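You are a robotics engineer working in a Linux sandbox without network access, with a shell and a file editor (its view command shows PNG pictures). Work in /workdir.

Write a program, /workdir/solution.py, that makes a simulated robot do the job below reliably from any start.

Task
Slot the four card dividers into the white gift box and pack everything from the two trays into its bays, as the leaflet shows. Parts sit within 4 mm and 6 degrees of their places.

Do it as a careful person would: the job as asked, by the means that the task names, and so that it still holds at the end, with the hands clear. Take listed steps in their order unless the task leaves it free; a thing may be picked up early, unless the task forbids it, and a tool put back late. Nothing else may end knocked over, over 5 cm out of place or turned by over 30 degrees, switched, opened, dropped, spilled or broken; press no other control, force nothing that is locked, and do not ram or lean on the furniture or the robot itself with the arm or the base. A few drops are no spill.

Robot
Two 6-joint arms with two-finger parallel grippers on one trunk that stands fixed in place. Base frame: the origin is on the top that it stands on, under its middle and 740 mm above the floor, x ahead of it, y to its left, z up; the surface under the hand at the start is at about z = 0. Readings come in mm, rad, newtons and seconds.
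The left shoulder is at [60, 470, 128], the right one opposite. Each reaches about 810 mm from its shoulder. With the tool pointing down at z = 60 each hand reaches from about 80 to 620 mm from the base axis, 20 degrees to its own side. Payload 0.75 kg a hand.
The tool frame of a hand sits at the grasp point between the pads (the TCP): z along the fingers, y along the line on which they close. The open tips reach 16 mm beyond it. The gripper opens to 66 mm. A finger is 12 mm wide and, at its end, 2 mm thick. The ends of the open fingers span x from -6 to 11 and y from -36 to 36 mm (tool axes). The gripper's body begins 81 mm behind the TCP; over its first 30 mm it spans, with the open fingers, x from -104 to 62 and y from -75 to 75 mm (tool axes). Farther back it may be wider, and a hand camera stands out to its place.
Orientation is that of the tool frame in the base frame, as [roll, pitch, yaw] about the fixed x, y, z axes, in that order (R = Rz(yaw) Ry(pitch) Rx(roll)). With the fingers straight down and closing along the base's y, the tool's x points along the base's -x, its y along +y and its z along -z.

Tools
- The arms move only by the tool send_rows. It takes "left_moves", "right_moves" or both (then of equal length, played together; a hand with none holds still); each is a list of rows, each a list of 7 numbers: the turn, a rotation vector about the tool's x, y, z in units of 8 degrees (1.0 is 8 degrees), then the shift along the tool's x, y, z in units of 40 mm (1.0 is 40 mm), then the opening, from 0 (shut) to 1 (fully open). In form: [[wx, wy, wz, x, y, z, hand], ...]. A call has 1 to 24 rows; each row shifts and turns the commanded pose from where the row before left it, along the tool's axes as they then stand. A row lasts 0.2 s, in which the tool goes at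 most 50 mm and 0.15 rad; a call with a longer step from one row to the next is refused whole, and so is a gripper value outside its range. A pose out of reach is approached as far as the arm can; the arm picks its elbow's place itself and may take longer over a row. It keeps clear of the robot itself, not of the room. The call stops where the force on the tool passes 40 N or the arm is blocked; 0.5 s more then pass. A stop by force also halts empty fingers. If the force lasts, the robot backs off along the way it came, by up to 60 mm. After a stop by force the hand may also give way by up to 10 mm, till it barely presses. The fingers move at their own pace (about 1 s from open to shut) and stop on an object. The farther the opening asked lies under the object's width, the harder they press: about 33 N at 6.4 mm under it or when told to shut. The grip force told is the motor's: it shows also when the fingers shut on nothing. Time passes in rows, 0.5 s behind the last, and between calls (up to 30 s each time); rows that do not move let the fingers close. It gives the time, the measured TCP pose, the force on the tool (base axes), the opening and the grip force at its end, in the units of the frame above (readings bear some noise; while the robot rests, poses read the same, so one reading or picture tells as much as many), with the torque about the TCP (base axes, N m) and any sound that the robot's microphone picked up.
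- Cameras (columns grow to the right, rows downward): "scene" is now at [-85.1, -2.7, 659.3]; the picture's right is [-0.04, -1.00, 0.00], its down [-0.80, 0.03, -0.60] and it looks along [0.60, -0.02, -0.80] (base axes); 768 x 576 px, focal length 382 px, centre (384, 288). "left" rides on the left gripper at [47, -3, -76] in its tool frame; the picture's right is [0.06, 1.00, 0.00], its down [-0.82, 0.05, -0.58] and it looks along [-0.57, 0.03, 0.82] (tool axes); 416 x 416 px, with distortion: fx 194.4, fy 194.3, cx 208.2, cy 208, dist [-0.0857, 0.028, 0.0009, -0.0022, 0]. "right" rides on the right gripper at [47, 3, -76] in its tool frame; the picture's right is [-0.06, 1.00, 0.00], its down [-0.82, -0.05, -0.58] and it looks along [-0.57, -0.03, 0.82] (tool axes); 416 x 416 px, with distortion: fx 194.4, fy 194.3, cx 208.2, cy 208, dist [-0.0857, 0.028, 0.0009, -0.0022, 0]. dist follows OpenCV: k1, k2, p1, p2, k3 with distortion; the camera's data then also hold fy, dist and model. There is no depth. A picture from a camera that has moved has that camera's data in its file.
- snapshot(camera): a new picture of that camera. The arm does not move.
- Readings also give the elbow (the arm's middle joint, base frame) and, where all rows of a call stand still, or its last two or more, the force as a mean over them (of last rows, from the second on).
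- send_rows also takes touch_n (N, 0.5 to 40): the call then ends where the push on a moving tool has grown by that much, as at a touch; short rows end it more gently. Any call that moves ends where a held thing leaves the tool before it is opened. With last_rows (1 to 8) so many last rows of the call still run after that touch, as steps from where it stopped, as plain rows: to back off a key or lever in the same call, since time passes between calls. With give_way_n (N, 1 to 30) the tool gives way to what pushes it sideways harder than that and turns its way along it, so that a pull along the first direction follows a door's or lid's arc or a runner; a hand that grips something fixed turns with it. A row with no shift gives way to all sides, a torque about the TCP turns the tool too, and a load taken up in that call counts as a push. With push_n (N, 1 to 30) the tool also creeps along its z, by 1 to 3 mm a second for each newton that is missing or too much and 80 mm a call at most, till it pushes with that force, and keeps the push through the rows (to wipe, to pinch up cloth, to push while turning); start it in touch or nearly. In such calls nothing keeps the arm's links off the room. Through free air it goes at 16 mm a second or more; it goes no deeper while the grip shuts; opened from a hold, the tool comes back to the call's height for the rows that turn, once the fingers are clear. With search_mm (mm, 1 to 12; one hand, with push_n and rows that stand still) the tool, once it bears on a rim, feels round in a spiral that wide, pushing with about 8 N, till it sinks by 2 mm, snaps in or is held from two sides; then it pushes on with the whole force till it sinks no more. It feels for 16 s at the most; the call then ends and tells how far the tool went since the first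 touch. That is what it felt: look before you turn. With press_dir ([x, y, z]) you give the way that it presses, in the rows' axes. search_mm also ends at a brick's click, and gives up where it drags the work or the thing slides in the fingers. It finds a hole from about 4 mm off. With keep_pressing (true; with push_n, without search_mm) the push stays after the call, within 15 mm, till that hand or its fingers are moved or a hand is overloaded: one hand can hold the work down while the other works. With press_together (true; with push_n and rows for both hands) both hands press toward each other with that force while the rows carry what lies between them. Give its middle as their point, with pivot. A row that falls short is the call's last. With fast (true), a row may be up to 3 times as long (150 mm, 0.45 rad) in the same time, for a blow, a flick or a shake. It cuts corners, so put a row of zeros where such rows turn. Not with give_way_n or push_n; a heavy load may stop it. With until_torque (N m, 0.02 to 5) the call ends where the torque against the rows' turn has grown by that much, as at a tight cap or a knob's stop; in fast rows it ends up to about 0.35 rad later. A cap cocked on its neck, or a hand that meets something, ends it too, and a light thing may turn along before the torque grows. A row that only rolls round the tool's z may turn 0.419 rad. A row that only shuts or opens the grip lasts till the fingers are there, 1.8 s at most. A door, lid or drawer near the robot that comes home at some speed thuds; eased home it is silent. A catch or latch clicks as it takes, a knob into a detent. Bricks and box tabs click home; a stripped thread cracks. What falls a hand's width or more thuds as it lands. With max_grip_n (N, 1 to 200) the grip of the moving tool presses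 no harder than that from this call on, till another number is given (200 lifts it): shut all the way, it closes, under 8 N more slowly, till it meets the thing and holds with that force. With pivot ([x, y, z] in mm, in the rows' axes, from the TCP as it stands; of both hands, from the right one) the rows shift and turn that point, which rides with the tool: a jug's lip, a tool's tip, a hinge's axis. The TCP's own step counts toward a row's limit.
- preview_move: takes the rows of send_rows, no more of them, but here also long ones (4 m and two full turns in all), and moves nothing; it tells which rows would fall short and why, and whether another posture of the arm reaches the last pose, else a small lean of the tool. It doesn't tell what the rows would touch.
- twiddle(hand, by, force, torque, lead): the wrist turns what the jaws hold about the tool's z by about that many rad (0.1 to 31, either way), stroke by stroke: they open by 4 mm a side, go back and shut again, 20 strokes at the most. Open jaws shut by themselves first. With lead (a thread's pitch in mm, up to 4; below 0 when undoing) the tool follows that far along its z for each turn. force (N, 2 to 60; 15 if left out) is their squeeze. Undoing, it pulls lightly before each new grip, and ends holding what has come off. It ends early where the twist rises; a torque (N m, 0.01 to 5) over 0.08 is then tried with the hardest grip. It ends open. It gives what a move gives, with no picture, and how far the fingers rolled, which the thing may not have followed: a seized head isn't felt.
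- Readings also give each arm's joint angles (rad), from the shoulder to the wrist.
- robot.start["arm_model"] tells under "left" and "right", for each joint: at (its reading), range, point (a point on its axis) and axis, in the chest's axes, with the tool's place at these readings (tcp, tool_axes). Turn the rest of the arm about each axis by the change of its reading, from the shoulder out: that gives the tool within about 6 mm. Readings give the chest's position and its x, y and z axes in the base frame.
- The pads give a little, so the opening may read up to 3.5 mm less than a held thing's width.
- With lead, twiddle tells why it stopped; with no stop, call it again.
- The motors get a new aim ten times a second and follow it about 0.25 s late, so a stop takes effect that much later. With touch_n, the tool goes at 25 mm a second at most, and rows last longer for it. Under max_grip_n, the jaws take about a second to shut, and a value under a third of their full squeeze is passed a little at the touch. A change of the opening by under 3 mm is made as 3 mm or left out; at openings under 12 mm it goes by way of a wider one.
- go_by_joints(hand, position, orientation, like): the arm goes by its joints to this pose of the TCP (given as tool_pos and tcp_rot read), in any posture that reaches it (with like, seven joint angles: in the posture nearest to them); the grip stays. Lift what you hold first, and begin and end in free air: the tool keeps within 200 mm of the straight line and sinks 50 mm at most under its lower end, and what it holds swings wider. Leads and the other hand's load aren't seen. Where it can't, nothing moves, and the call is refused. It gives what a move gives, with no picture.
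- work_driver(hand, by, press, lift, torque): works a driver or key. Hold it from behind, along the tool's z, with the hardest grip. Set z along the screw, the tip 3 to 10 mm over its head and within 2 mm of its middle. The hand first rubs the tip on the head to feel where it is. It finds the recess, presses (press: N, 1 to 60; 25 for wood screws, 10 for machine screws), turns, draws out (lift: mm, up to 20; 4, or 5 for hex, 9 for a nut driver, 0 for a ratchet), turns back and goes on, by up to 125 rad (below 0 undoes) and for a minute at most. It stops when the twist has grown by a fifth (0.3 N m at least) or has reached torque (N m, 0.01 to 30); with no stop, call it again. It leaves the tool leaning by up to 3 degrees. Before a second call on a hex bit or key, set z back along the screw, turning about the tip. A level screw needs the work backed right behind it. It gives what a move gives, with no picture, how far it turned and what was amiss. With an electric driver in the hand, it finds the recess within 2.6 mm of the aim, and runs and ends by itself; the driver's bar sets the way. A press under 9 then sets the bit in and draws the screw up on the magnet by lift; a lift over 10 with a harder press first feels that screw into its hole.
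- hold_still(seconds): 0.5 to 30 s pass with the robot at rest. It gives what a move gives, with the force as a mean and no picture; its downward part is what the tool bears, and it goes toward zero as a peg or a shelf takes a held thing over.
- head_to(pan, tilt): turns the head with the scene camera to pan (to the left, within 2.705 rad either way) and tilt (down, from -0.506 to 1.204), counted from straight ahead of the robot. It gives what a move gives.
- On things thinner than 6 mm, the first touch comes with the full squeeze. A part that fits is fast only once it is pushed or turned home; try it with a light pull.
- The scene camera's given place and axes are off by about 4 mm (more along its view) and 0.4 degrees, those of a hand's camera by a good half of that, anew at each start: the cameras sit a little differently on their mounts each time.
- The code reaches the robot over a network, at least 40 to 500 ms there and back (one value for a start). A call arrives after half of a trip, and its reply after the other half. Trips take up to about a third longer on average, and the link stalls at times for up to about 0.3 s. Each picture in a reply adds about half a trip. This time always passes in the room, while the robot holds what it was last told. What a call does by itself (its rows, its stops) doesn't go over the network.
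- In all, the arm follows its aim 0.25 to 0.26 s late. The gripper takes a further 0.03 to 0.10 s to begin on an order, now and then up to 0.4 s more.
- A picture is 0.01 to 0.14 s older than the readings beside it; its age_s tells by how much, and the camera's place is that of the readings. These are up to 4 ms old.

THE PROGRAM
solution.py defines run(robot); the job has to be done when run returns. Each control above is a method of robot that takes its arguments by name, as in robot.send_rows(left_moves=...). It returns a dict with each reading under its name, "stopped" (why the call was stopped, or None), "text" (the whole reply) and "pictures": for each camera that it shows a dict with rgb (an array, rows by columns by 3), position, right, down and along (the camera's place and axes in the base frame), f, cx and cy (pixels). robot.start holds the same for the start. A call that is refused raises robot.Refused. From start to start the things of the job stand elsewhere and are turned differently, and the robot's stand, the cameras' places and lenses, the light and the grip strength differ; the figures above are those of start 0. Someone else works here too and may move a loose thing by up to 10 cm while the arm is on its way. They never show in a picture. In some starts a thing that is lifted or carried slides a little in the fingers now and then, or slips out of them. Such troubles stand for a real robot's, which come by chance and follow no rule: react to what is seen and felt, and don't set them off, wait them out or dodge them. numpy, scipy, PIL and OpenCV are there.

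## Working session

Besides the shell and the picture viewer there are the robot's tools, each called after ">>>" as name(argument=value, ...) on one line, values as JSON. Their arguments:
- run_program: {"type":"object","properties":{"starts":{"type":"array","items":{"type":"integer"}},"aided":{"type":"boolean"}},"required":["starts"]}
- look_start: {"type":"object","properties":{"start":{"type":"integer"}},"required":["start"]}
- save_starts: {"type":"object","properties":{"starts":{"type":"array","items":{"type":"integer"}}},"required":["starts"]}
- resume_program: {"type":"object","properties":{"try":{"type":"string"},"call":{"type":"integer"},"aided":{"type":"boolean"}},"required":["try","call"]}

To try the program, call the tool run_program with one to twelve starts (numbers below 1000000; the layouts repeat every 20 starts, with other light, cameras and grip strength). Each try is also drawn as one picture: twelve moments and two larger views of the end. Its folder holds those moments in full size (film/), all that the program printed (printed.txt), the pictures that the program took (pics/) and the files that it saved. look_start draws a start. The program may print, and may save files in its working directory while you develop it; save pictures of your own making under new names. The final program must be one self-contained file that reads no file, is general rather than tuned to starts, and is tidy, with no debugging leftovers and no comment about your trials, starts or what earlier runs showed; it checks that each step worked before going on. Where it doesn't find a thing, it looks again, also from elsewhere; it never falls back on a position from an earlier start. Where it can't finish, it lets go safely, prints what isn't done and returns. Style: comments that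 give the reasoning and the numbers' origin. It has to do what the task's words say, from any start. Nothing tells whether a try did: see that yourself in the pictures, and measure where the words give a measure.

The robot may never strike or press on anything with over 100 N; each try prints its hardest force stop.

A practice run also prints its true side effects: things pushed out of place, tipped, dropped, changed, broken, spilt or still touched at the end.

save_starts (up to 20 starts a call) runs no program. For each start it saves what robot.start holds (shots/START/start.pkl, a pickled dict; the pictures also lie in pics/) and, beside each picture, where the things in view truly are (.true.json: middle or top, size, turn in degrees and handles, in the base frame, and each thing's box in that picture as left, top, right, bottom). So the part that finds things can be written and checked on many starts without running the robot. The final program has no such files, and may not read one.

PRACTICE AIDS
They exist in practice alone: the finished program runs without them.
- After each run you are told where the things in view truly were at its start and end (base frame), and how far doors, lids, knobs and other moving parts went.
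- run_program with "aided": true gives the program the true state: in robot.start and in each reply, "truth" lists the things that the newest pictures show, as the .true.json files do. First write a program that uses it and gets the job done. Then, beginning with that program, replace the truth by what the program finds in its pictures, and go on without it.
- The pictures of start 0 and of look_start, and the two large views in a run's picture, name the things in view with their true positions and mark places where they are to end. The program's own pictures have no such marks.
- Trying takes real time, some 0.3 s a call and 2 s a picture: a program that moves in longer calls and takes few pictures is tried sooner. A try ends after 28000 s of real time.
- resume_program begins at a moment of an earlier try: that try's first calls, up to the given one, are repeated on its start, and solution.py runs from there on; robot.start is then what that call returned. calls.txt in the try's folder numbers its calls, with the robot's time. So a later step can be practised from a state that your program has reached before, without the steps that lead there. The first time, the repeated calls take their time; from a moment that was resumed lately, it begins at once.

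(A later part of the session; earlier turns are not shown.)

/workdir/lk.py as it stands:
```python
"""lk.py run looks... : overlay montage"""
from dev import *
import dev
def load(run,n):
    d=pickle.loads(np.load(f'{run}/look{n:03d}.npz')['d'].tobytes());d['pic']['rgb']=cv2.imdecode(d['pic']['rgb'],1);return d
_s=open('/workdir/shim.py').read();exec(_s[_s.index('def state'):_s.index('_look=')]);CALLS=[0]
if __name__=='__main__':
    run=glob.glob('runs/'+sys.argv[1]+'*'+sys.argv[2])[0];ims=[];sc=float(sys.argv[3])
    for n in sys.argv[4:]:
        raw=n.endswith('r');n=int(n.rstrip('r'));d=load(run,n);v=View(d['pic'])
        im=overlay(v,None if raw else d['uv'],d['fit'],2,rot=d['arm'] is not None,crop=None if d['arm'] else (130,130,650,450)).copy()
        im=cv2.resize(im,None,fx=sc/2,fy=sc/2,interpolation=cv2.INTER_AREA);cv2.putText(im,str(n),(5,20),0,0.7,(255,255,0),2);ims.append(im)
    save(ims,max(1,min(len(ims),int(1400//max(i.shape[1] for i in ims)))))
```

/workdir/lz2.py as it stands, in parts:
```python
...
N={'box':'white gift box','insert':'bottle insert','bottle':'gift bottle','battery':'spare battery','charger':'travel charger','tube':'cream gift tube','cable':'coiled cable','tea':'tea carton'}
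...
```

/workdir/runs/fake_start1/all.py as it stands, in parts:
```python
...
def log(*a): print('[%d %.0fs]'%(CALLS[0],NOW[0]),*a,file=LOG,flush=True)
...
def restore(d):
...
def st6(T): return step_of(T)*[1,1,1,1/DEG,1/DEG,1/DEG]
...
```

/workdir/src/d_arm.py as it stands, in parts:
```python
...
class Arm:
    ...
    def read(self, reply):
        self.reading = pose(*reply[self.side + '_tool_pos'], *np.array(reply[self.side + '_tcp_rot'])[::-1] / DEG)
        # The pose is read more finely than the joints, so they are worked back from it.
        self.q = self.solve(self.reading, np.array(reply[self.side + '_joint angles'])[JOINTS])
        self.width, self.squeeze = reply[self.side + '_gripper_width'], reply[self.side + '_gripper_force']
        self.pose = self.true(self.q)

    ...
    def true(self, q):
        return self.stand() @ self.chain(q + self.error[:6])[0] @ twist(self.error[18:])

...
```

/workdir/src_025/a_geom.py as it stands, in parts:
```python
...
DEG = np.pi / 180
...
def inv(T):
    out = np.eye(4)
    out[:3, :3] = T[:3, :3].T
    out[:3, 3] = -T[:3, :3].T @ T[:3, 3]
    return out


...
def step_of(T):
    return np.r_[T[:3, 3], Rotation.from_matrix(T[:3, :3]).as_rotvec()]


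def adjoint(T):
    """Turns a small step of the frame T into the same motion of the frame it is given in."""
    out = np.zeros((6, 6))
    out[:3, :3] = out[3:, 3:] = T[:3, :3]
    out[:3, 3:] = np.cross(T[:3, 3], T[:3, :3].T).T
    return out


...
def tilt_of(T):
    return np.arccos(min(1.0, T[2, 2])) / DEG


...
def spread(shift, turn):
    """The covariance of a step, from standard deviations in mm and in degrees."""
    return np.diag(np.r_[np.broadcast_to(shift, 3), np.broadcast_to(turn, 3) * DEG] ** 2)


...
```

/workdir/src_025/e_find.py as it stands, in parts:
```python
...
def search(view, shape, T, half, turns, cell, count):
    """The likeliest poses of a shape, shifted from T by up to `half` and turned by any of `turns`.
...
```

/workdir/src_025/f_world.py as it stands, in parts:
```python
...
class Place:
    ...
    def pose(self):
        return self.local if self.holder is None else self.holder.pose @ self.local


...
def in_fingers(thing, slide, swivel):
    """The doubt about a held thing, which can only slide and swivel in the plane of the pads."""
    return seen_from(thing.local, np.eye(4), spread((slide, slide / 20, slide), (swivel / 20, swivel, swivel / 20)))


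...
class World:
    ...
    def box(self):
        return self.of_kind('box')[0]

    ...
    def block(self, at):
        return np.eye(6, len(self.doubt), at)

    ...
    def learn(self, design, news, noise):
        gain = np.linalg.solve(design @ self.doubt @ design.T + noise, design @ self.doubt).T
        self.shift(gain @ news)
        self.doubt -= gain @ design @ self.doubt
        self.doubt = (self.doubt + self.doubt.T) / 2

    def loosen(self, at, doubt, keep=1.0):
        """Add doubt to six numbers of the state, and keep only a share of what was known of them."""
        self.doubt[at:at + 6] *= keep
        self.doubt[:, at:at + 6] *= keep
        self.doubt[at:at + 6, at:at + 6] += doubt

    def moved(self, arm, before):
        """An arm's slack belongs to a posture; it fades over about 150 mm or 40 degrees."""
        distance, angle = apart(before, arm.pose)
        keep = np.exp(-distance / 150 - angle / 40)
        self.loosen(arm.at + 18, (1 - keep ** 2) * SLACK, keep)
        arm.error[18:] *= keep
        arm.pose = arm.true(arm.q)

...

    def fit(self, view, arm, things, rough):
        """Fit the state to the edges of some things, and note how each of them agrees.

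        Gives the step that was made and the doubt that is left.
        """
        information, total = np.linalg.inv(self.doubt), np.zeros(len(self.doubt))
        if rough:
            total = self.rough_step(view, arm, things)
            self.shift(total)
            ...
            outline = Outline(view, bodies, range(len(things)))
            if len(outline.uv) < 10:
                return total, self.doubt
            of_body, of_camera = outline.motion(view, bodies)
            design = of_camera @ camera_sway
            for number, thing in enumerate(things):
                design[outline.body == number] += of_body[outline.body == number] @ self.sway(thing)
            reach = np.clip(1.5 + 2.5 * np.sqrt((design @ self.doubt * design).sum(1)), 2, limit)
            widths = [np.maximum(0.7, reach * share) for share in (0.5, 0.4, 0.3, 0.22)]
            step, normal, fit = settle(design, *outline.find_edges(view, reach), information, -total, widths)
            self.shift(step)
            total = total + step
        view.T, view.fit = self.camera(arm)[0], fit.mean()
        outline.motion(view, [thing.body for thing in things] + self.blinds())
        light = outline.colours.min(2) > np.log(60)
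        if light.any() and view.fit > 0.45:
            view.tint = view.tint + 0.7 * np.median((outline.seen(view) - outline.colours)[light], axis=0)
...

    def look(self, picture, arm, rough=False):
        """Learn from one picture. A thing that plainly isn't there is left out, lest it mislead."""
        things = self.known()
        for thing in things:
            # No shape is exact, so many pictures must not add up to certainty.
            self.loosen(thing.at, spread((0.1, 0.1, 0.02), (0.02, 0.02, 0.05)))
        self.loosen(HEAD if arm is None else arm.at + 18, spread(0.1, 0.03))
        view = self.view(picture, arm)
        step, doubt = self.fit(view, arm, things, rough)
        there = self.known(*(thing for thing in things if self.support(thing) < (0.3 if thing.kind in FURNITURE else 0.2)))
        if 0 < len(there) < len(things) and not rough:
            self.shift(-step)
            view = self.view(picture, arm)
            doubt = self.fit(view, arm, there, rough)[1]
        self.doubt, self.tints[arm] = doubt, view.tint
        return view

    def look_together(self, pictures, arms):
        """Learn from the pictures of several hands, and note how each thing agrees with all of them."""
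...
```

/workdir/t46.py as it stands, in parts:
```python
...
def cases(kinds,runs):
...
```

```bash
cd /workdir && for s in 7 8 9 11 15 19 0; do echo "== $s"; awk '/CHECKPOINT 8/,/CHECKPOINT 9/' runs/025_start$s/log.txt | grep -E "follow|PLACED|opened" | tail -5 | cut -c1-150; done
```

```text
== 7
[692 1129s]  follow inser 0.71/161 on 0.78 TRUE [-60.7 -91.3  45.8] yaw 0 tilt 1 est [-61.  -92.3  46.8]
[700 1141s]  follow inser 0.62/73 on 0.75 TRUE [-60.7 -92.3  19.8] yaw 0 tilt 1 est [-60.2 -93.   20.2]
[702 1143s]  opened TRUE [-60.7 -92.3  18.8] yaw 0 tilt 0 est [-60.4 -93.3  18.6]
[707 1149s]  follow inser 0.80/234 on 0.77 TRUE [-60.8 -92.2  18.8] yaw 0 tilt 0 est [-60.5 -92.9  19.2]
[707 1149s] PLACED insert 0.80/234 [ 0.3 -0.2  0.1  0.  -0.1  0.1]
== 8
[693 1181s]  follow inser 0.71/162 on 0.77 TRUE [-59.7 -91.2  46. ] yaw 0 tilt 1 est [-61.2 -92.   47.1]
[701 1193s]  follow inser 0.80/79 on 0.77 TRUE [-59.7 -92.2  19.1] yaw 0 tilt 0 est [-60.9 -92.7  19.7]
[703 1196s]  opened TRUE [-59.7 -92.2  19.1] yaw 0 tilt 0 est [-60.1 -93.5  19.2]
[708 1202s]  follow inser 0.84/250 on 0.79 TRUE [-59.7 -92.2  19. ] yaw 0 tilt 0 est [-60.7 -92.6  19.2]
[708 1202s] PLACED insert 0.84/250 [ 0.   0.1  0.1  0.  -0.   0.2]
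== 9
[684 1200s]  follow inser 0.65/155 on 0.69 TRUE [-60.  -92.7  46.9] yaw 0 tilt 1 est [-61.  -92.4  47.4]
[692 1213s]  follow inser 0.57/69 on 0.65 TRUE [-60.1 -92.6  19.9] yaw 0 tilt 1 est [-61.1 -92.8  20. ]
[694 1216s]  opened TRUE [-60.1 -92.6  18.9] yaw 0 tilt 0 est [-61.7 -92.6  19.6]
[699 1222s]  follow inser 0.68/244 on 0.69 TRUE [-60.1 -92.6  18.9] yaw 0 tilt 0 est [-60.6 -92.4  18.9]
[699 1222s] PLACED insert 0.68/244 [ 0.1  0.3 -0.1  0.  -0.   0.2]
== 11
[644 1003s]  follow inser 0.70/182 on 0.70 TRUE [-59.2 -93.   47. ] yaw 0 tilt 0 est [-60.7 -92.5  47.6]
[652 1015s]  follow inser 0.53/63 on 0.69 TRUE [-61.4 -93.   19.1] yaw 0 tilt 0 est [-62.2 -92.8  19.9]
[654 1017s]  opened TRUE [-61.4 -93.   19.1] yaw 0 tilt 0 est [-62.1 -93.1  19. ]
[659 1022s]  follow inser 0.85/191 on 0.76 TRUE [-61.3 -93.   19.1] yaw 0 tilt 0 est [-61.5 -92.7  19.1]
[659 1022s] PLACED insert 0.85/191 [-0.7 -0.   0.1  0.  -0.1  0.1]
== 15
[649 1009s]  follow inser 0.65/157 on 0.74 TRUE [-58.4 -93.6  47.1] yaw 0 tilt 1 est [-60.8 -92.8  47. ]
[657 1020s]  follow inser 0.70/74 on 0.73 TRUE [-59.5 -93.5  20.1] yaw 1 tilt 1 est [-61.1 -92.9  20.6]
[659 1022s]  opened TRUE [-59.5 -93.5  19.1] yaw 1 tilt 0 est [-61.1 -92.8  19.6]
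[664 1027s]  follow inser 0.70/242 on 0.70 TRUE [-59.5 -93.4  19.1] yaw 1 tilt 0 est [-60.7 -92.6  19.1]
[664 1027s] PLACED insert 0.70/242 [ 0.   0.   0.   0.  -0.1  0.1]
== 19
[660 1262s]  follow inser 0.67/211 on 0.80 TRUE [-59.1 -91.8  47. ] yaw 0 tilt 1 est [-60.3 -92.1  47.7]
[669 1277s]  follow inser 0.54/58 on 0.78 TRUE [-60.3 -91.9  19. ] yaw 0 tilt 0 est [-60.5 -92.2  19.5]
[671 1280s]  opened TRUE [-61.3 -92.   19. ] yaw 0 tilt 0 est [-60.2 -92.3  18.8]
[676 1287s]  follow inser 0.85/199 on 0.80 TRUE [-61.2 -92.1  19. ] yaw 0 tilt 0 est [-60.4 -91.9  19.2]
[676 1287s] PLACED insert 0.85/199 [ 0.3  0.7  0.1 -0.  -0.1  0. ]
== 0
[661 1062s]  follow inser 0.66/179 on 0.74 TRUE [-60.8 -92.6  46. ] yaw 0 tilt 1 est [-61.  -92.7  46.9]
[669 1074s]  follow inser 0.62/91 on 0.74 TRUE [-60.8 -92.6  19. ] yaw 0 tilt 0 est [-60.8 -92.1  19.7]
[671 1076s]  opened TRUE [-60.8 -92.6  19. ] yaw 0 tilt 0 est [-61.6 -91.5  19.1]
[676 1082s]  follow inser 0.72/246 on 0.73 TRUE [-60.8 -92.5  19. ] yaw 0 tilt 0 est [-60.5 -92.   19. ]
[676 1082s] PLACED insert 0.72/246 [ 0.3  0.6 -0.   0.   0.   0.2]
```

```bash
cd /workdir && cat > tl.py <<'E'
"""tl.py run start name : changes of a thing's true place in the box frame over the looks"""
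import sys,glob,pickle,numpy as np,re
run='runs/%s_start%s'%tuple(sys.argv[1:3]);name=sys.argv[3]
step={};cur=None
for l in open(run+'/log.txt'):
    if 'CHECKPOINT' in l: cur=l.split()[-1]
    m=re.search(r'\] look (\d+)',l)
    if m: step[int(m[1])]=(cur,l.split(']')[0])
last=None
for f in sorted(glob.glob(run+'/look*.npz')):
    n=int(f[-7:-4]);d=pickle.loads(np.load(f)['d'].tobytes());tr=d['truth']
    if not tr: continue
    tr=tr['things'] if isinstance(tr,dict) else tr
    b=[t for t in tr if t['name']=='white gift box'];c=[t for t in tr if t['name']==name]
    if not b or not c: continue
    L=[t for t in d['after']['things'] if t['kind']=='box'][0]['local'];R=L[:2,:2].T
    P=[np.r_[R@(np.array(t['centre'][:2])-b[0]['centre'][:2]),t['centre'][2],t['tilt']] for t in c];P=[p for p in P if np.abs(p[:2]).max()<125]
    if not P: continue
    P=np.array(sorted(P,key=lambda p:p[1])).ravel()
    if last is None or len(last)!=len(P) or np.abs(P-last).max()>0.7: print(n,step.get(n),P.round(1),'box',b[0]['centre'][:2]);last=P
E
for s in 8 9 15; do echo == $s; python3 tl.py 025 $s "bottle insert" | awk '!/\x278\x27/'; done; awk '/CHECKPOINT 18/,/CHECKPOINT 19/' runs/025_start9/log.txt | grep -E "take|release|inspect|follow|PLACED|opened" | cut -c1-150
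```

```text
== 8
236 ('9', '[773 1315s') [-59.8 -93.1  19.    0. ] box [319.0, -37.0]
253 ('10', '[841 1434s') [-60.8 -92.2  19.    0. ] box [320.0, -38.0]
257 ('11', '[867 1483s') [-60.7 -93.2  19.    0. ] box [320.0, -38.0]
261 ('11', '[893 1534s') [-60.9 -92.1  19.    0. ] box [320.0, -38.0]
265 ('11', '[918 1581s') [-59.8 -92.1  19.    0. ] box [320.0, -38.0]
278 ('11', '[960 1649s') [-60. -93.  19.   0.] box [320.0, -37.0]
378 ('17', '[1326 2278s') [-59.8 -93.8  19.    0. ] box [320.0, -32.0]
391 ('17', '[1374 2353s') [-61.1 -93.6  19.    0. ] box [321.0, -32.0]
410 ('18', '[1432 2443s') [-59.  -93.6  19.    0. ] box [321.0, -32.0]
412 ('18', '[1439 2454s') [-58.  -92.6  19.    0. ] box [321.0, -32.0]
== 9
284 ('11', '[900 1584s') [-61.4 -92.4  19.    0. ] box [331.0, -44.0]
361 ('16', '[1170 2062s') [-60.5 -93.   19.    0. ] box [331.0, -42.0]
412 ('18', '[1340 2348s') [-59.7 -91.9  19.    0. ] box [331.0, -42.0]
414 ('18', '[1347 2358s') [-57.7 -91.8  19.    0. ] box [331.0, -42.0]
== 15
262 ('11', '[862 1349s') [-58.5 -93.5  19.    0. ] box [315.0, -80.0]
282 ('12', '[932 1459s') [-59.6 -93.4  19.    0. ] box [315.0, -79.0]
295 ('13', '[985 1552s') [-58.7 -93.9  19.    0. ] box [315.0, -78.0]
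327 ('15', '[1112 1759s') [-59.5 -93.5  19.    0. ] box [315.0, -77.0]
392 ('18', '[1332 2076s') [-58.  -92.8  19.    0. ] box [315.0, -77.0]
394 ('18', '[1339 2086s') [-57.  -92.8  19.    0. ] box [315.0, -77.0]
413 ('19', '[1399 2165s') [-57.  -93.8  19.    0. ] box [315.0, -77.0]
[1301 2284s] == take bottle right [ 241.2 -374.9   46.1] grip [ 0.  0. 84.] [0. 0. 0.]
[1303 2288s]  follow bottl 0.76/81 on 0.83 TRUE [ -83.  -332.3   45.8] yaw -2 tilt 0 est [ -84.7 -331.7   46. ]
[1307 2294s]  follow bottl 0.75/97 on 0.83 TRUE [ -83.  -332.3   45.8] yaw -2 tilt 0 est [ -85.  -331.8   46. ]
[1311 2300s]  follow bottl 0.71/115 on 0.82 TRUE [ -83.  -332.3   45.8] yaw -2 tilt 0 est [ -85.1 -331.7   46.1]
[1314 2306s] release [0. 0. 0. 0. 0. 0.] bottom 3.8 at [  0.  -16.1   0. ]
[1318 2314s]  follow bottl 0.52/198 on 0.70 TRUE [ -60.3 -107.9  135.9] yaw 0 tilt 1 est [ -61.7 -107.4  136.8]
[1318 2314s] inspect z 94.6 off [-2.1  1.6  0.2  0.1  1.7 -0.3] miss 2.2 slid 1.8 inhand [-1.7 -0.7  1.2]
[1325 2326s]  follow bottl 0.49/205 on 0.72 TRUE [ -60.4 -108.9  113. ] yaw 0 tilt 2 est [ -61.4 -108.9  113.9]
[1325 2326s] inspect z 71.9 off [-0.9 -0.  -0.1 -0.   0.3 -0.2] miss 1.0 slid 0.4 inhand [-1.7 -0.6  1.5]
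[1331 2335s]  follow bottl 0.47/201 on 0.73 TRUE [ -59.4 -109.9   92. ] yaw 0 tilt 3 est [ -61.2 -109.4   91.9]
[1331 2335s] inspect z 49.8 off [-0.6 -0.9 -0.  -0.4  0.3 -0.1] miss 0.9 slid 0.2 inhand [-1.9 -0.6  1.7]
[1336 2342s]  follow bottl 0.46/179 on 0.72 TRUE [ -59.4 -108.9   78. ] yaw 0 tilt 3 est [ -60.6 -109.1   78.7]
[1336 2342s] inspect z 36.6 off [ 0.4 -0.4  0.   0.1 -0.1  0.2] miss 0.5 slid 0.2 inhand [-2.1 -0.4  1.7]
[1340 2348s]  follow bottl 0.47/168 on 0.70 TRUE [ -60.4 -107.9   67. ] yaw 0 tilt 2 est [ -61.5 -108.4   67.4]
[1340 2348s] inspect z 25.2 off [-0.8  0.1  0.1  0.1 -0.3  0.5] miss 1.3 slid 0.5 inhand [-2.2 -0.5  1.4]
[1347 2358s]  follow bottl 0.39/116 on 0.68 TRUE [ -59.4 -107.9   46. ] yaw 0 tilt 2 est [ -60.5 -108.5   46.4]
[1347 2358s] inspect z 4.2 off [-0.4 -0.2  0.   0.1 -0.1  0.1] miss 0.5 slid 0.2 inhand [-2.  -0.5  1.4]
[1349 2361s]  opened TRUE [ -58.4 -108.9   46. ] yaw 0 tilt 0 est [ -60.4 -109.    44.7]
[1354 2367s]  follow bottl 0.48/126 on 0.69 TRUE [ -58.5 -108.8   46. ] yaw 0 tilt 0 est [ -58.8 -108.7   45.9]
[1354 2367s] PLACED bottle 0.48/126 [ 0.5 -0.4  0.1  0.   0.   0. ]
```

```bash
cd /workdir && cat lz3.py; cat t46.py; grep -n "look" runs/025_start9/log.txt | awk -F'[][ ]+' '($2>=1318 && $2<=1347) || ($2>=1197 && $2<=1218)' | cut -c1-100
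```

```text
"""lz3.py kind size run:start:look[r]... : zoom on a resting thing with its outline at the TRUE pose"""
from lk import *
from lz2 import N
def true_pose(d,w,t):
    tr=d['truth'];tr=tr['things'] if isinstance(tr,dict) else tr
    c=[x for x in tr or [] if x['name']==N.get(t.kind,t.kind)];b=[x for x in tr or [] if x['name']==N['box']]
    if not c: return None
    x=min(c,key=lambda x:np.linalg.norm(x['centre']-t.middle));p=np.array(x['centre'])-((b[0]['centre']-w.box.middle) if b else 0)
    if np.linalg.norm(p-t.middle)>12 or x['tilt']>3 or not b: return None
    yaw=yaw_of(t.pose)+(x['yaw']+180-yaw_of(t.pose))%180-90
    return pose(p[0],p[1],w.level(t.shape,t.pose)+(apply(t.holder.pose,t.local[:3,3]*(1,1,0))[2] if isinstance(t.holder,Thing) and t.holder.kind in FURNITURE else 0),yaw)
if __name__=='__main__':
  kind,size=sys.argv[1].replace('_',' '),int(sys.argv[2]);ims=[]
  for a in sys.argv[3:]:
    r,s,n=a.split(':');raw=n.endswith('r');n=int(n.rstrip('r'));d=load(f'runs/{r}_start{s}',n);w=restore(d['after']);arm=next((x for x in w.arms if x.side==d['arm']),None)
    v=w.view(d['pic'],arm);t=max(w.of_kind(kind),key=lambda t:t.points+1000*isinstance(t.holder,Arm));T=None if isinstance(t.holder,Arm) else true_pose(d,w,t)
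    if T is None: T=t.pose
    print(a,st6(inv(T)@t.pose),T[2,3])
    B=[(t.shape,T)]+w.bodies(t)+w.blinds();o=Outline(v,B,[0],2.0);o.motion(v,B);p,wo=o.find_edges(v,2.0);fit=(wo*np.exp(-0.5*(p/0.9)**2)).max(1)
    lo,hi=o.uv.min(0),o.uv.max(0);c=(lo+hi)/2;h=(hi-lo).max()/2+10;k=size/(2*h)
    im=cv2.warpAffine(v.rgb,np.array([[k,0,-(c[0]-h)*k],[0,k,-(c[1]-h)*k]]),(size,size),flags=cv2.INTER_CUBIC)
    im=np.clip(255*(im/255.)**0.7,0,255).astype(np.uint8)
    for q,g in zip([] if raw else o.uv,fit): cv2.circle(im,tuple(int(x) for x in np.round((q-c+h)*k*16)),18,(0,220,0) if g>0.4 else (255,0,0),-1,cv2.LINE_AA,4)
    im=im[::-1,::-1].copy() if arm else im;cv2.putText(im,f'{s}:{n}',(5,20),0,0.6,(255,255,0),2);ims.append(im)
  save(ims,max(1,min(len(ims),1400//size)))
"""in-hand bias: replay the inspections of each delivery into the box"""
from lz2 import *
import re,collections,dev
def cases(kinds,runs):
  out=[]
  for run in runs:
    cur=None;L=[]
    for l in open(f'runs/{run}/log.txt'):
        m=re.match(r'\[(\d+) \S+ look (\d+) (\w+)',l)
        if m: L.append(m.groups())
        if 'gripped' in l: cur=[]
        m=re.match(r'\[(\d+) \S+ inspect',l)
        if m and cur is not None: cur.append(list({a:int(n) for c,n,a in L if c==m.group(1)}.values()))
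        m=re.match(r'\[(\d+) \S+ PLACED ([a-z ]+) \d',l)
        if m and cur and m.group(2) in kinds and len(cur[0])==2: out.append((run,m.group(2),[[load('runs/'+run,n) for n in ns] for ns in cur[:4]]))
  return out
def replay(C):
  E=collections.defaultdict(list)
  for run,kind,DD in C:
    w=restore(DD[0][0]['before']);t=next(t for t in w.things if isinstance(t.holder,Arm));seat=t.local
    for i,D in enumerate(DD):
        if i:
            for a,v in zip(w.arms,D[0]['before']['arms']): b=a.pose;a.q=v['q'];a.width=v['width'];a.pose=a.true(a.q);w.moved(a,b)
            w.loosen(t.at,in_fingers(t,0.1,0.1));w.loosen(w.box.at,spread((0.5,0.5,0),(0,0,0.2)))
        w.look_together([d['pic'] for d in D],[next(x for x in w.arms if x.side==d['arm']) for d in D])
        tr=D[0]['truth'];tr=tr['things'] if isinstance(tr,dict) else tr;c=[x for x in tr if x['name']==N.get(kind,kind)];b=[x for x in tr if x['name']==N['box']]
        if i and c and b:
            x=min(c,key=lambda x:np.linalg.norm(x['centre']-t.middle));E[kind].append(np.r_[w.box.pose[:3,:3].T@(t.middle-w.box.middle-x['centre']+b[0]['centre']),st6(inv(seat)@t.local)[[0,2,4]],t.match])
  for k in E: a=np.array(E[k]);print(k,len(a),'est-true',a.mean(0)[:3],'sd',a.std(0)[:3],'slid x,z,pitch',a.mean(0)[3:6],'match %.2f'%a.mean(0)[6])
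RUNS=['021_start3','021_start4','021_start5']
if __name__=='__main__':
  replay(cases(['tube','charger','insert','cable','tea','battery'],RUNS))
  C=cases(['bottle'],RUNS)
  for lo,hi,r in ((9,43.5,14.4),(11.5,43.5,14.4),(11.5,43.5,14.1),(11.5,43.5,14.7),(11.5,44.5,14.4),(13,43.5,14.4)):
    SHAPES['bottle']=Shape([turned([(r-.1, 0), (r-.1, 56.5), (10, 66)], (145, 82, 40)), turned([(10, 66), (10, 84)], BLACK),turned([(r, lo), (r, hi)], (230, 200, 150))], is_round=True)
    print(lo,hi,r,end=' ');replay(C)
901:[1197 2111s] look 367 right fit 0.79 innov 0.7 0.19 
902:[1197 2111s] look 368 left fit 0.70 innov 1.4 0.10 
906:[1202 2118s] look 369 right fit 0.82 innov 0.2 0.04 
907:[1202 2118s] look 370 left fit 0.72 innov 0.2 0.04 
910:[1208 2126s] look 371 right fit 0.81 innov 0.3 0.06 
911:[1208 2126s] look 372 left fit 0.74 innov 0.1 0.05 
914:[1214 2135s] look 373 right fit 0.77 innov 0.3 0.08 
915:[1214 2135s] look 374 left fit 0.73 innov 0.0 0.04 
918:[1218 2140s] look 375 right fit 0.79 innov 0.1 0.07 
919:[1218 2140s] look 376 left fit 0.72 innov 0.0 0.02 
999:[1318 2314s] look 404 right fit 0.70 innov 0.4 0.18 
1000:[1318 2314s] look 405 left fit 0.70 innov 0.5 0.12 
1003:[1325 2326s] look 406 right fit 0.72 innov 0.2 0.03 
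1004:[1325 2326s] look 407 left fit 0.70 innov 0.1 0.01 
1007:[1331 2335s] look 408 right fit 0.72 innov 0.2 0.12 
1008:[1331 2335s] look 409 left fit 0.71 innov 0.1 0.02 
1011:[1336 2342s] look 410 right fit 0.71 innov 0.3 0.13 
1012:[1336 2342s] look 411 left fit 0.71 innov 0.0 0.02 
1015:[1340 2348s] look 412 right fit 0.67 innov 0.2 0.05 
1016:[1340 2348s] look 413 left fit 0.71 innov 0.1 0.01 
1019:[1347 2358s] look 414 right fit 0.62 innov 0.3 0.04 
1020:[1347 2358s] look 415 left fit 0.71 innov 0.1 0.01 
```

```bash
cd /workdir && export OMP_NUM_THREADS=1 OPENBLAS_NUM_THREADS=1 && cat lk.py | head -30; rm -f v/a.png; python3 lz3.py bottle 700 025:9:408 025:9:409 && cp v/a.png v/b.png; rm -f v/a.png; python3 lz3.py battery 700 025:9:369 025:9:370
```

```text
"""lk.py run looks... : overlay montage"""
from dev import *
import dev
def load(run,n):
    d=pickle.loads(np.load(f'{run}/look{n:03d}.npz')['d'].tobytes());d['pic']['rgb']=cv2.imdecode(d['pic']['rgb'],1);return d
_s=open('/workdir/shim.py').read();exec(_s[_s.index('def state'):_s.index('_look=')]);CALLS=[0]
if __name__=='__main__':
    run=glob.glob('runs/'+sys.argv[1]+'*'+sys.argv[2])[0];ims=[];sc=float(sys.argv[3])
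    for n in sys.argv[4:]:
        raw=n.endswith('r');n=int(n.rstrip('r'));d=load(run,n);v=View(d['pic'])
        im=overlay(v,None if raw else d['uv'],d['fit'],2,rot=d['arm'] is not None,crop=None if d['arm'] else (130,130,650,450)).copy()
        im=cv2.resize(im,None,fx=sc/2,fy=sc/2,interpolation=cv2.INTER_AREA);cv2.putText(im,str(n),(5,20),0,0.7,(255,255,0),2);ims.append(im)
    save(ims,max(1,min(len(ims),int(1400//max(i.shape[1] for i in ims)))))
025:9:408 [0. 0. 0. 0. 0. 0.] 49.82297676419556
025:9:409 [0. 0. 0. 0. 0. 0.] 49.891742694108245
025:9:369 [0. 0. 0. 0. 0. 0.] 69.94028770661345
025:9:370 [0. 0. 0. 0. 0. 0.] 70.3892387885533
```

View /workdir/v/b.png

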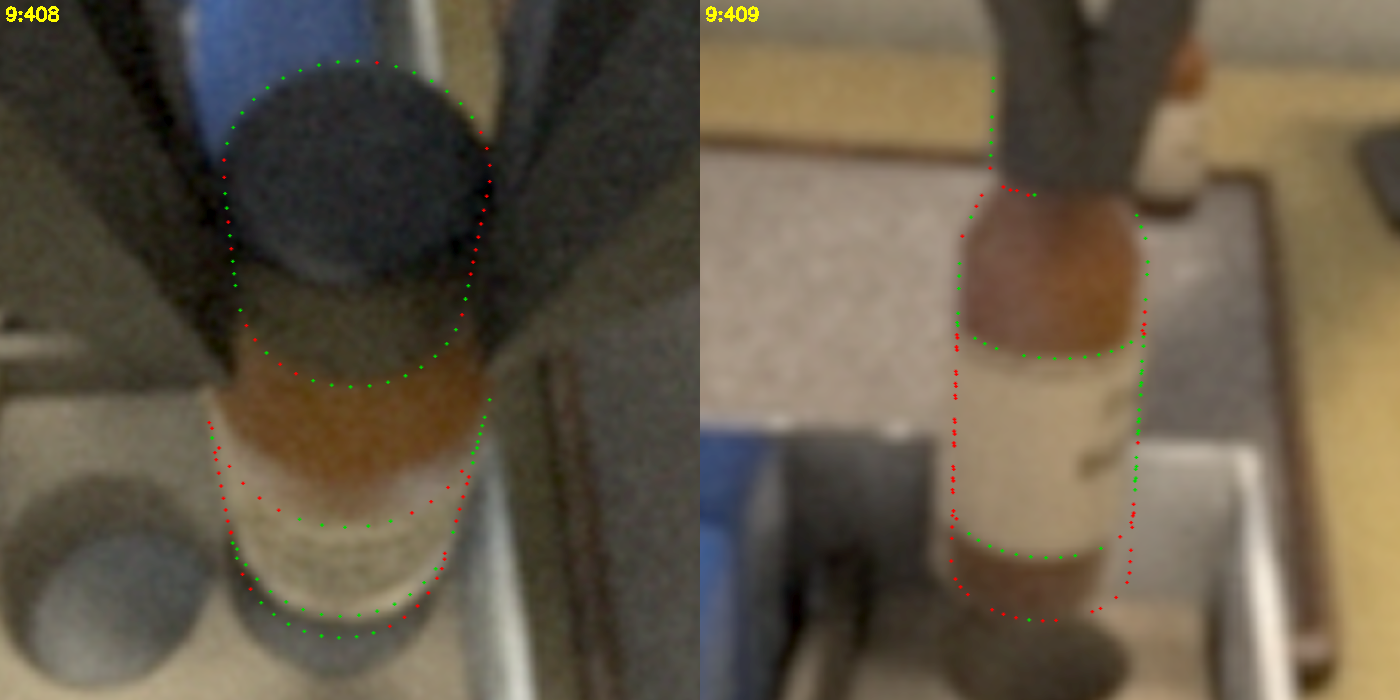

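View /workdir/v/a.png

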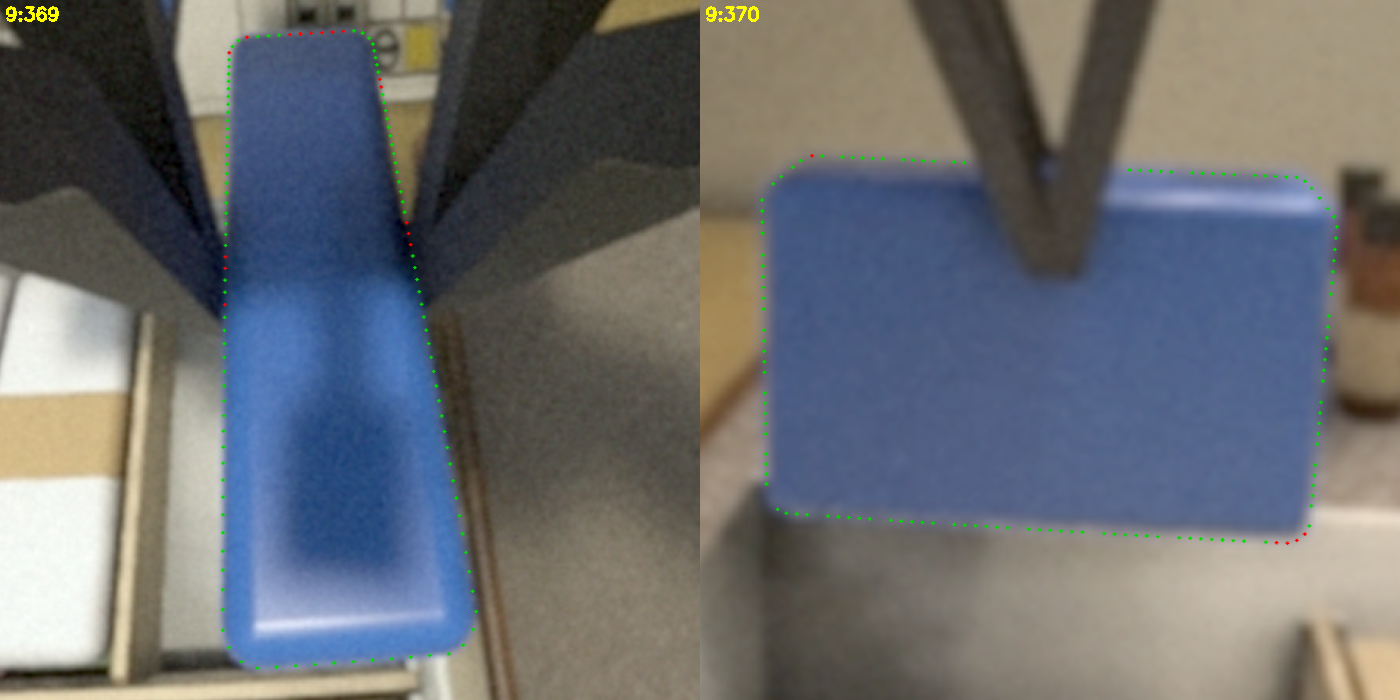

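```bash
cd /workdir && sed -n 45,178p src/b_view.py; cat src/e_find.py | sed -n 1,110p | grep -n "def \|\"\"\"" 
```

```text
    flat = uv.reshape(-1, 2).astype(np.float32)
    padded = np.r_[flat, np.zeros((-len(flat) % 1024 or 1024, 2), np.float32)].reshape(-1, 1024, 2)
    values = cv2.remap(image, padded, None, cv2.INTER_LINEAR, borderMode=cv2.BORDER_REPLICATE)
    return values.reshape(-1, *image.shape[2:])[:len(flat)].reshape(*uv.shape[:-1], *image.shape[2:])


def telling_change(changes):
    """The mix of colour channels that best shows each of some changes of log colour.

    A shadow easily reverses a small change of brightness, so there the change of hue counts.
    Deep shade reverses a large one too, so a strong change of hue counts alone.
    """
    bright = changes.mean(1, keepdims=True)
    hue = changes - bright
    size = np.linalg.norm(hue, axis=1, keepdims=True)
    share = (size < 0.53) * bright ** 4 / (bright ** 4 + np.clip(size, 1e-4, 0.15) ** 4)
    return unit(hue + share * bright) / np.sqrt(3)


class Outline:
    """Points on the visible edges of the wanted bodies, as a view should show them.

    For each point: its body, its place on that body, its pixel, the edge's normal in the
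    picture, and the colours and bodies expected before and behind the edge along that normal.
    """

    def __init__(self, view, bodies, wanted, spacing=3.0):
        origin, rows = view.T[:3, 3], []
        for number in wanted:
            shape, T = bodies[number]
            e = shape.edges
            sight = e[:, :3] - apply(inv(T), origin)
            front1, front2 = (sight * e[:, 7:10]).sum(1) < 0, (sight * e[:, 10:13]).sum(1) < 0
            crease = (e[:, 7:10] * e[:, 10:13]).sum(1) < 0.6
            index = np.flatnonzero((front1 != front2) | (crease & front1))
            to_camera = inv(view.T) @ T
            P, tangent = apply(to_camera, e[index, :3]), e[index, 3:6] @ to_camera[:3, :3].T
            uv = view.pixel(P)
            run = (view.pixel(P + 0.1 * tangent) - uv) * 10
            length = np.linalg.norm(run, axis=1) * e[index, 6] * ((P[:, 2] > 15) & view.sees(uv))
            keep = np.diff(np.floor(np.r_[0, np.cumsum(length)] / spacing)) > 0
            rows.append(np.c_[np.full(len(P), number), index, e[index, :3], P, tangent, uv, unit(run)][keep])
        rows = np.vstack(rows)
        body, P, uv = rows[:, 0].astype(int), rows[:, 5:8], rows[:, 11:13]
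        normal = np.c_[-rows[:, 14], rows[:, 13]]
        across = unit(np.cross(P, rows[:, 8:11]))
        across *= np.sign(((view.pixel(P + 0.1 * across) - uv) * normal).sum(1))[:, None]
        # One ray meets the edge, and one passes 0.6 px to either side of it.
        rays = np.vstack([unit(unit(P) + side * 0.6 / view.f[0] * across) for side in (0, -1, 1)])
        rays = rays @ view.T[:3, :3].T
        depth, owner, colour, up = (np.array(np.split(values, 3)) for values in cast(bodies, origin, rays))
        distance = np.linalg.norm(P, axis=1)
        # What lies close behind the edge of a light top face is in the thing's shade: darker by a third, as measured.
        shady = (np.abs(depth[1:] - distance - 32) < 28) & (up[:0:-1] > 0.6) & (colour[:0:-1].mean(2) > np.log(110))
        colour[1:][shady] -= 0.35
        change = telling_change(colour[2] - colour[1])
        contrast = (change * (colour[2] - colour[1])).sum(1)
        keep = (depth[0] > distance - 0.8) & (contrast > 0.08) & (owner[1:] == body).any(0)
        # Where a thing stands on something, its edge is lost in the shade of the corner.
        foot = (rows[:, 4] < 1.5) & (depth[1:].max(0) < distance + 5)
        keep &= ~foot
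        self.body, self.index, self.local = body[keep], rows[keep, 1].astype(int), rows[keep, 2:5]
        self.uv, self.normal = uv[keep], normal[keep]
        self.colours, self.owners = colour[1:, keep], owner[1:, keep]
        self.change, self.contrast = change[keep], contrast[keep]

    def keep(self, which):
        for name in ('body', 'index', 'local', 'uv', 'normal', 'change', 'contrast'):
            setattr(self, name, getattr(self, name)[which])
        self.colours, self.owners = self.colours[:, which], self.owners[:, which]

    def points(self, bodies):
        poses = np.array([T for _, T in bodies])[self.body]
        return np.einsum('nij,nj->ni', poses[:, :3, :3], self.local) + poses[:, :3, 3]

    def motion(self, view, bodies):
        """Project anew; tell how far each point moves along its normal for a step of its body
        and for one of the camera."""
        P = apply(inv(view.T), self.points(bodies))
        self.uv = view.pixel(P)
        pull = np.stack([((view.pixel(P + 0.05 * axis) - self.uv) * self.normal).sum(1) / 0.05
                         for axis in np.eye(3)], 1)
        turns = np.array([T[:3, :3] for _, T in bodies])[self.body]
        on_body = np.einsum('nji,nj->ni', turns, pull @ view.T[:3, :3].T)
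        by_turn = np.cross(self.local, on_body)
        by_turn[np.array([shape.is_round for shape, _ in bodies])[self.body], 2] = 0
        return np.c_[on_body, by_turn], -np.c_[pull, np.cross(P, pull)]

    def seen(self, view):
        """The log of the colours that the picture has on both sides of each point."""
        return np.log(sample(view.smooth, np.stack([self.uv + k * self.normal for k in (-1.5, 1.5)]))) - view.tint

    def find_edges(self, view, reach):
        """Up to four edges within reach px of each point: their offsets and worth (0 to 1)."""
        reach = np.broadcast_to(reach, len(self.uv))[:, None]
        far = np.ceil(reach.max(initial=1.0)) + 1
        offsets = np.arange(-far, far + 0.1, 0.5)
        along = np.c_[self.normal[:, 1], -self.normal[:, 0]]
        line = self.uv[:, None] + self.normal[:, None] * offsets[:, None]
        profile = sum(sample(view.smooth, line + along[:, None] * k) for k in (-1.2, 0, 1.2)) / 3
        # Blur acts on the plain values, so they place an edge; their log weighs it, in shade too.
        plain, log = (np.einsum('nkc,nc->nk', values, self.change) for values in (profile, np.log(profile)))
        slope = plain[:, 2:] - plain[:, :-2]
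        before, here, after = slope[:, :-2], slope[:, 1:-1], slope[:, 2:]
        bend = np.minimum(before - 2 * here + after, -1e-9)
        place = offsets[2:-2] + 0.25 * np.clip((before - after) / bend, -1, 1)
        # A sharp edge spreads over about 3 px, and shade may take half of its contrast.
        strong = np.clip(self.contrast / 7, 0.025, 0.09)[:, None]
        worth = np.clip((log[:, 3:-1] - log[:, 1:-3] - 0.008) / strong, 0, 1)
        worth *= (here >= before) & (here > after) & (np.abs(place) <= reach) & view.sees(line[:, 2:-2], 1)
        best = np.argsort(-worth * (1 - 0.05 * np.abs(place) / reach), axis=1)[:, :4]
        return np.take_along_axis(place, best, 1), np.take_along_axis(worth, best, 1)


def settle(design, places, worth, information, offset, widths):
    """Robust least squares: the step that puts the points on edges found near them.

    Each point is shared among its edges by how well they agree; the width of that agreement
    shrinks from pass to pass. `information` and `offset` are the prior: the weight of, and the
    way back to, what was believed before. Also gives the new information and each point's fit.
    """
    step = np.zeros(design.shape[1])
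    for width in widths:
        width = np.broadcast_to(width, len(places))
        miss = places - (design @ step)[:, None]
        share = worth * np.exp(-0.5 * (miss / width[:, None]) ** 2)
        share /= share.sum(1, keepdims=True) + 0.25
        # Errors along one edge go together: seven points count as one of 0.4 px.
        weight = share.sum(1) / (7 * np.maximum(0.4, 0.5 * width) ** 2)
        aim = (share * places).sum(1) / (share.sum(1) + 1e-9)
        normal = design.T @ (design * weight[:, None]) + information
        step = np.linalg.solve(normal, design.T @ (weight * aim) + information @ offset)
    miss = places - (design @ step)[:, None]
    return step, normal, (worth * np.exp(-0.5 * (miss / 0.9) ** 2)).max(1, initial=0)
6:def likeness(seen, colour):
7:    """How well colours match (0 to 1), from their logs. Shade and blur may darken and dull one."""
15:def agreement(view, outline, fit, number):
16:    """The share of a body's outline that is there, less if it has the wrong colour."""
22:def search(view, shape, T, half, turns, cell, count):
23:    """The likeliest poses of a shape, shifted from T by up to `half` and turned by any of `turns`.
27:    """
63:def hunt(views, outlines, bodies, frame, doubt):
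64:    """The step of a frame that best lays outlines, moving with it, on the edges in their pictures.
67:    """
85:def sights(views, bodies, spacing):
86:    """The views that show enough of the first body, and its outlines in them."""
92:def snap(views, shape, T, others, doubt, reaches=(4.0, 2.5)):
93:    """Pull one shape onto the pictures' edges. Gives its pose, the share of its visible outline
94:    that is there (and in the right colour), and the number of points on that outline."""
```

```bash
cd /workdir && export OMP_NUM_THREADS=1 OPENBLAS_NUM_THREADS=1 && cat dev.py | head -20 && cat > t60.py <<'E'
"""in-hand bias: replay the inspections with variants"""
from t46 import *
import inspect as I,textwrap
SRC=open('src/f_world.py').read()
def patch(*subs):
    s=SRC[SRC.index('    def fit('):SRC.index('    def look(')]
    for a,b in subs: assert a in s,a;s=s.replace(a,b)
    g=vars(dev);exec(textwrap.dedent(s),g);World.fit=g.pop('fit')
def replay(C,order=1,tight=None,extra=None):
  E=collections.defaultdict(list)
  for run,kind,DD in C:
    w=restore(DD[0][0]['before']);t=next(t for t in w.things if isinstance(t.holder,Arm))
    if tight:
        sq=[3,5];w.learn((adjoint(t.local)@w.block(t.at))[sq],-step_of(t.local@t.grip.tool)[sq],np.diag((np.array(tight)*DEG)**2))
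    if extra: w.loosen(t.at,in_fingers(t,*extra))
    seat=t.local
    for i,D in enumerate(DD):
        if i:
            for a,v in zip(w.arms,D[0]['before']['arms']): b=a.pose;a.q=v['q'];a.width=v['width'];a.pose=a.true(a.q);w.moved(a,b)
            w.loosen(t.at,in_fingers(t,0.1,0.1));w.loosen(w.box.at,spread((0.5,0.5,0),(0,0,0.2)))
        w.look_together([d['pic'] for d in D][::order],[next(x for x in w.arms if x.side==d['arm']) for d in D][::order])
        tr=D[0]['truth'];tr=tr['things'] if isinstance(tr,dict) else tr;c=[x for x in tr if x['name']==N.get(kind,kind)];b=[x for x in tr if x['name']==N['box']]
        if i and c and b:
            x=min(c,key=lambda x:np.linalg.norm(x['centre']-t.middle));E[kind].append(np.r_[w.box.pose[:3,:3].T@(t.middle-w.box.middle-x['centre']+b[0]['centre']),st6(t.local@t.grip.tool)[[3,5]],st6(inv(seat)@t.local)[4],tilt_of(t.pose)-x['tilt'],t.match])
  for k in E: a=np.array(E[k]);print(' %-8s'%k[:8],len(a),'est-true',a.mean(0)[:3],'sd',a.std(0)[:3],'roll,yaw,dpitch',a.mean(0)[3:6],a.std(0)[3:6],'tilt %.1f'%a.mean(0)[6],'match %.2f'%a.mean(0)[7],flush=True)
RUNS=['025_start%d'%s for s in (0,7,8,9,11,15,19)]
def floor(mm):
    patch(('widths = [np.maximum(0.7, reach * share)','widths = [np.maximum(np.maximum(0.7,%f*np.linalg.norm(of_body[:,:3],axis=1)), reach * share)'%mm))
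if __name__=='__main__':
  C=cases(sys.argv[1].split(','),RUNS)
  print('base');replay(C)
  print('tight');replay(C,1,(.3,1))
  print('tight rev');replay(C,-1,(.3,1))
  for mm in (1,1.6):
    floor(mm);print('floor',mm);replay(C,-1,(.3,1))
E
(python3 t60.py bottle > o1.txt 2>&1 &  python3 t60.py battery > o2.txt 2>&1; wait); cat o1.txt o2.txt
```

```text
import glob,pickle,json,sys,time
from PIL import Image
exec(compile(''.join(open(f).read() for f in sorted(glob.glob('/workdir/src/[a-y]_*.py'))),'all','exec'))
open('/workdir/all','w').write(''.join(open(f).read() for f in sorted(glob.glob('/workdir/src/[a-y]_*.py'))))
np.set_printoptions(precision=2, suppress=True, linewidth=170)
def loadpic(path):
    d=json.load(open(path.replace('.png','.json'))); d['rgb']=np.array(Image.open(path).convert('RGB')); return d
def overlay(view,ol,good=None,scale=3,crop=None,rot=False):
    im=cv2.resize(view.rgb,None,fx=scale,fy=scale,interpolation=cv2.INTER_CUBIC)
    if ol is not None:
      for i,p in enumerate(getattr(ol,'uv',ol)):
        g=1 if good is None else good[i]
        cv2.circle(im,tuple(int(k) for k in np.round(((p+0.5)*scale-0.5)*16)),int(12),(0,220,0) if g>0.4 else (255,0,0),-1,cv2.LINE_AA,4)
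    if crop: im=im[crop[1]*scale:crop[3]*scale,crop[0]*scale:crop[2]*scale]
    return im[::-1,::-1] if rot else im
def save(ims,cols,name='v/a.png'):
    h=max(i.shape[0] for i in ims);w=max(i.shape[1] for i in ims)
    W=np.zeros((h*((len(ims)+cols-1)//cols),w*cols,3),np.uint8)
    for k,i in enumerate(ims): W[(k//cols)*h:(k//cols)*h+i.shape[0],(k%cols)*w:(k%cols)*w+i.shape[1]]=i
    Image.fromarray(W).save(name)
base
 bottle   42 est-true [-0.99  0.14  0.54] sd [0.92 0.66 0.35] roll,yaw,dpitch [-0.28  0.    0.97] [0.58 0.01 0.89] tilt -1.5 match 0.51
tight
 bottle   42 est-true [-0.83  0.04  0.51] sd [1.07 0.7  0.38] roll,yaw,dpitch [-0.1   0.    0.68] [0.28 0.01 1.2 ] tilt -1.1 match 0.51
tight rev
 bottle   42 est-true [-0.77  0.13  0.62] sd [0.88 0.68 0.38] roll,yaw,dpitch [-0.16  0.    0.27] [0.21 0.01 0.89] tilt -0.5 match 0.49
floor 1
 bottle   42 est-true [-0.59  0.01  0.62] sd [1.03 0.75 0.38] roll,yaw,dpitch [-0.09  0.    0.03] [0.16 0.01 0.92] tilt -0.3 match 0.48
floor 1.6
 bottle   42 est-true [-0.52 -0.06  0.56] sd [0.96 0.69 0.4 ] roll,yaw,dpitch [-0.02 -0.   -0.04] [0.11 0.01 0.67] tilt -0.4 match 0.47
base
 battery  42 est-true [ 0.32 -1.27 -1.03] sd [0.73 0.57 0.37] roll,yaw,dpitch [1.5  0.05 0.81] [0.93 0.14 0.17] tilt -1.1 match 0.72
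tight
 battery  42 est-true [ 0.31 -0.78 -0.86] sd [0.74 0.41 0.37] roll,yaw,dpitch [0.38 0.07 0.83] [0.22 0.14 0.16] tilt -0.7 match 0.72
tight rev
 battery  42 est-true [ 0.31 -0.69 -0.72] sd [0.75 0.39 0.38] roll,yaw,dpitch [0.38 0.06 0.98] [0.22 0.14 0.11] tilt -0.6 match 0.72
floor 1
 battery  42 est-true [ 0.19 -0.83 -0.39] sd [0.73 0.43 0.36] roll,yaw,dpitch [0.23 0.09 1.34] [0.15 0.17 0.12] tilt -0.2 match 0.68
floor 1.6
 battery  42 est-true [ 0.23 -0.82 -0.41] sd [0.73 0.43 0.33] roll,yaw,dpitch [0.13 0.06 1.12] [0.07 0.16 0.15] tilt -0.2 match 0.68
```

```bash
cd /workdir && export OMP_NUM_THREADS=1 OPENBLAS_NUM_THREADS=1 && cat > t61.py <<'E'
from t60 import *
C=cases(sys.argv[1].split(','),RUNS)
print('base');replay(C)
floor(1.2);print('floor');replay(C,-1,(.4,1))
E
(python3 t61.py "short divider,long divider,insert" > o1.txt 2>&1 &  python3 t61.py tube,charger,cable,tea > o2.txt 2>&1; wait); cat o1.txt o2.txt
```

```text
base
 short di 84 est-true [0.5  0.19 0.16] sd [0.86 0.47 0.62] roll,yaw,dpitch [ 0.07 -0.06  0.  ] [0.31 0.28 0.37] tilt -0.1 match 0.55
 long div 21 est-true [0.35 0.27 0.54] sd [0.49 0.48 0.57] roll,yaw,dpitch [-0.1   0.19  0.03] [0.25 0.25 0.25] tilt 0.1 match 0.67
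 insert   21 est-true [-0.96  0.06  0.69] sd [0.65 0.55 0.29] roll,yaw,dpitch [0.39 0.28 0.08] [0.21 0.1  0.3 ] tilt -0.5 match 0.55
floor
 short di 84 est-true [0.36 0.18 0.16] sd [0.75 0.57 0.46] roll,yaw,dpitch [-0.06 -0.09  0.01] [0.28 0.39 0.47] tilt 0.1 match 0.53
 long div 21 est-true [0.31 0.17 0.56] sd [0.56 0.46 0.59] roll,yaw,dpitch [-0.22  0.12  0.18] [0.15 0.22 0.13] tilt 0.1 match 0.66
 insert   21 est-true [-0.83  0.06  0.42] sd [0.61 0.58 0.3 ] roll,yaw,dpitch [0.08 0.21 0.04] [0.13 0.1  0.32] tilt -0.3 match 0.53
base
 tube     42 est-true [ 1.44 -0.2  -1.78] sd [0.61 0.59 0.52] roll,yaw,dpitch [-0.16  0.2   0.06] [0.84 0.85 0.27] tilt -0.7 match 0.53
 charger  42 est-true [ 0.82  0.23 -0.3 ] sd [0.73 0.45 0.6 ] roll,yaw,dpitch [-0.31 -0.09  0.07] [0.33 0.19 0.3 ] tilt -0.2 match 0.68
 cable    21 est-true [-0.81  0.15  0.76] sd [0.41 0.49 0.33] roll,yaw,dpitch [ 0.29 -0.84  1.03] [0.21 0.49 0.28] tilt -0.4 match 0.47
 tea      21 est-true [-0.09 -0.19 -0.67] sd [0.49 0.42 0.29] roll,yaw,dpitch [-0.25  0.04  0.01] [0.19 0.15 0.21] tilt -0.3 match 0.63
floor
 tube     42 est-true [ 0.96 -0.08 -0.87] sd [0.64 0.63 0.4 ] roll,yaw,dpitch [0.   0.09 0.48] [0.24 0.78 0.25] tilt -0.5 match 0.46
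 charger  42 est-true [0.54 0.06 0.23] sd [0.72 0.46 0.46] roll,yaw,dpitch [-0.05 -0.01  0.54] [0.04 0.17 0.47] tilt -0.2 match 0.66
 cable    21 est-true [-0.46  0.16  0.58] sd [0.4  0.45 0.42] roll,yaw,dpitch [ 0.   -0.43  1.21] [0.08 0.25 0.35] tilt -0.1 match 0.47
 tea      21 est-true [-0.12 -0.15 -0.27] sd [0.45 0.45 0.27] roll,yaw,dpitch [-0.01  0.08  0.14] [0.05 0.15 0.16] tilt 0.0 match 0.62
```

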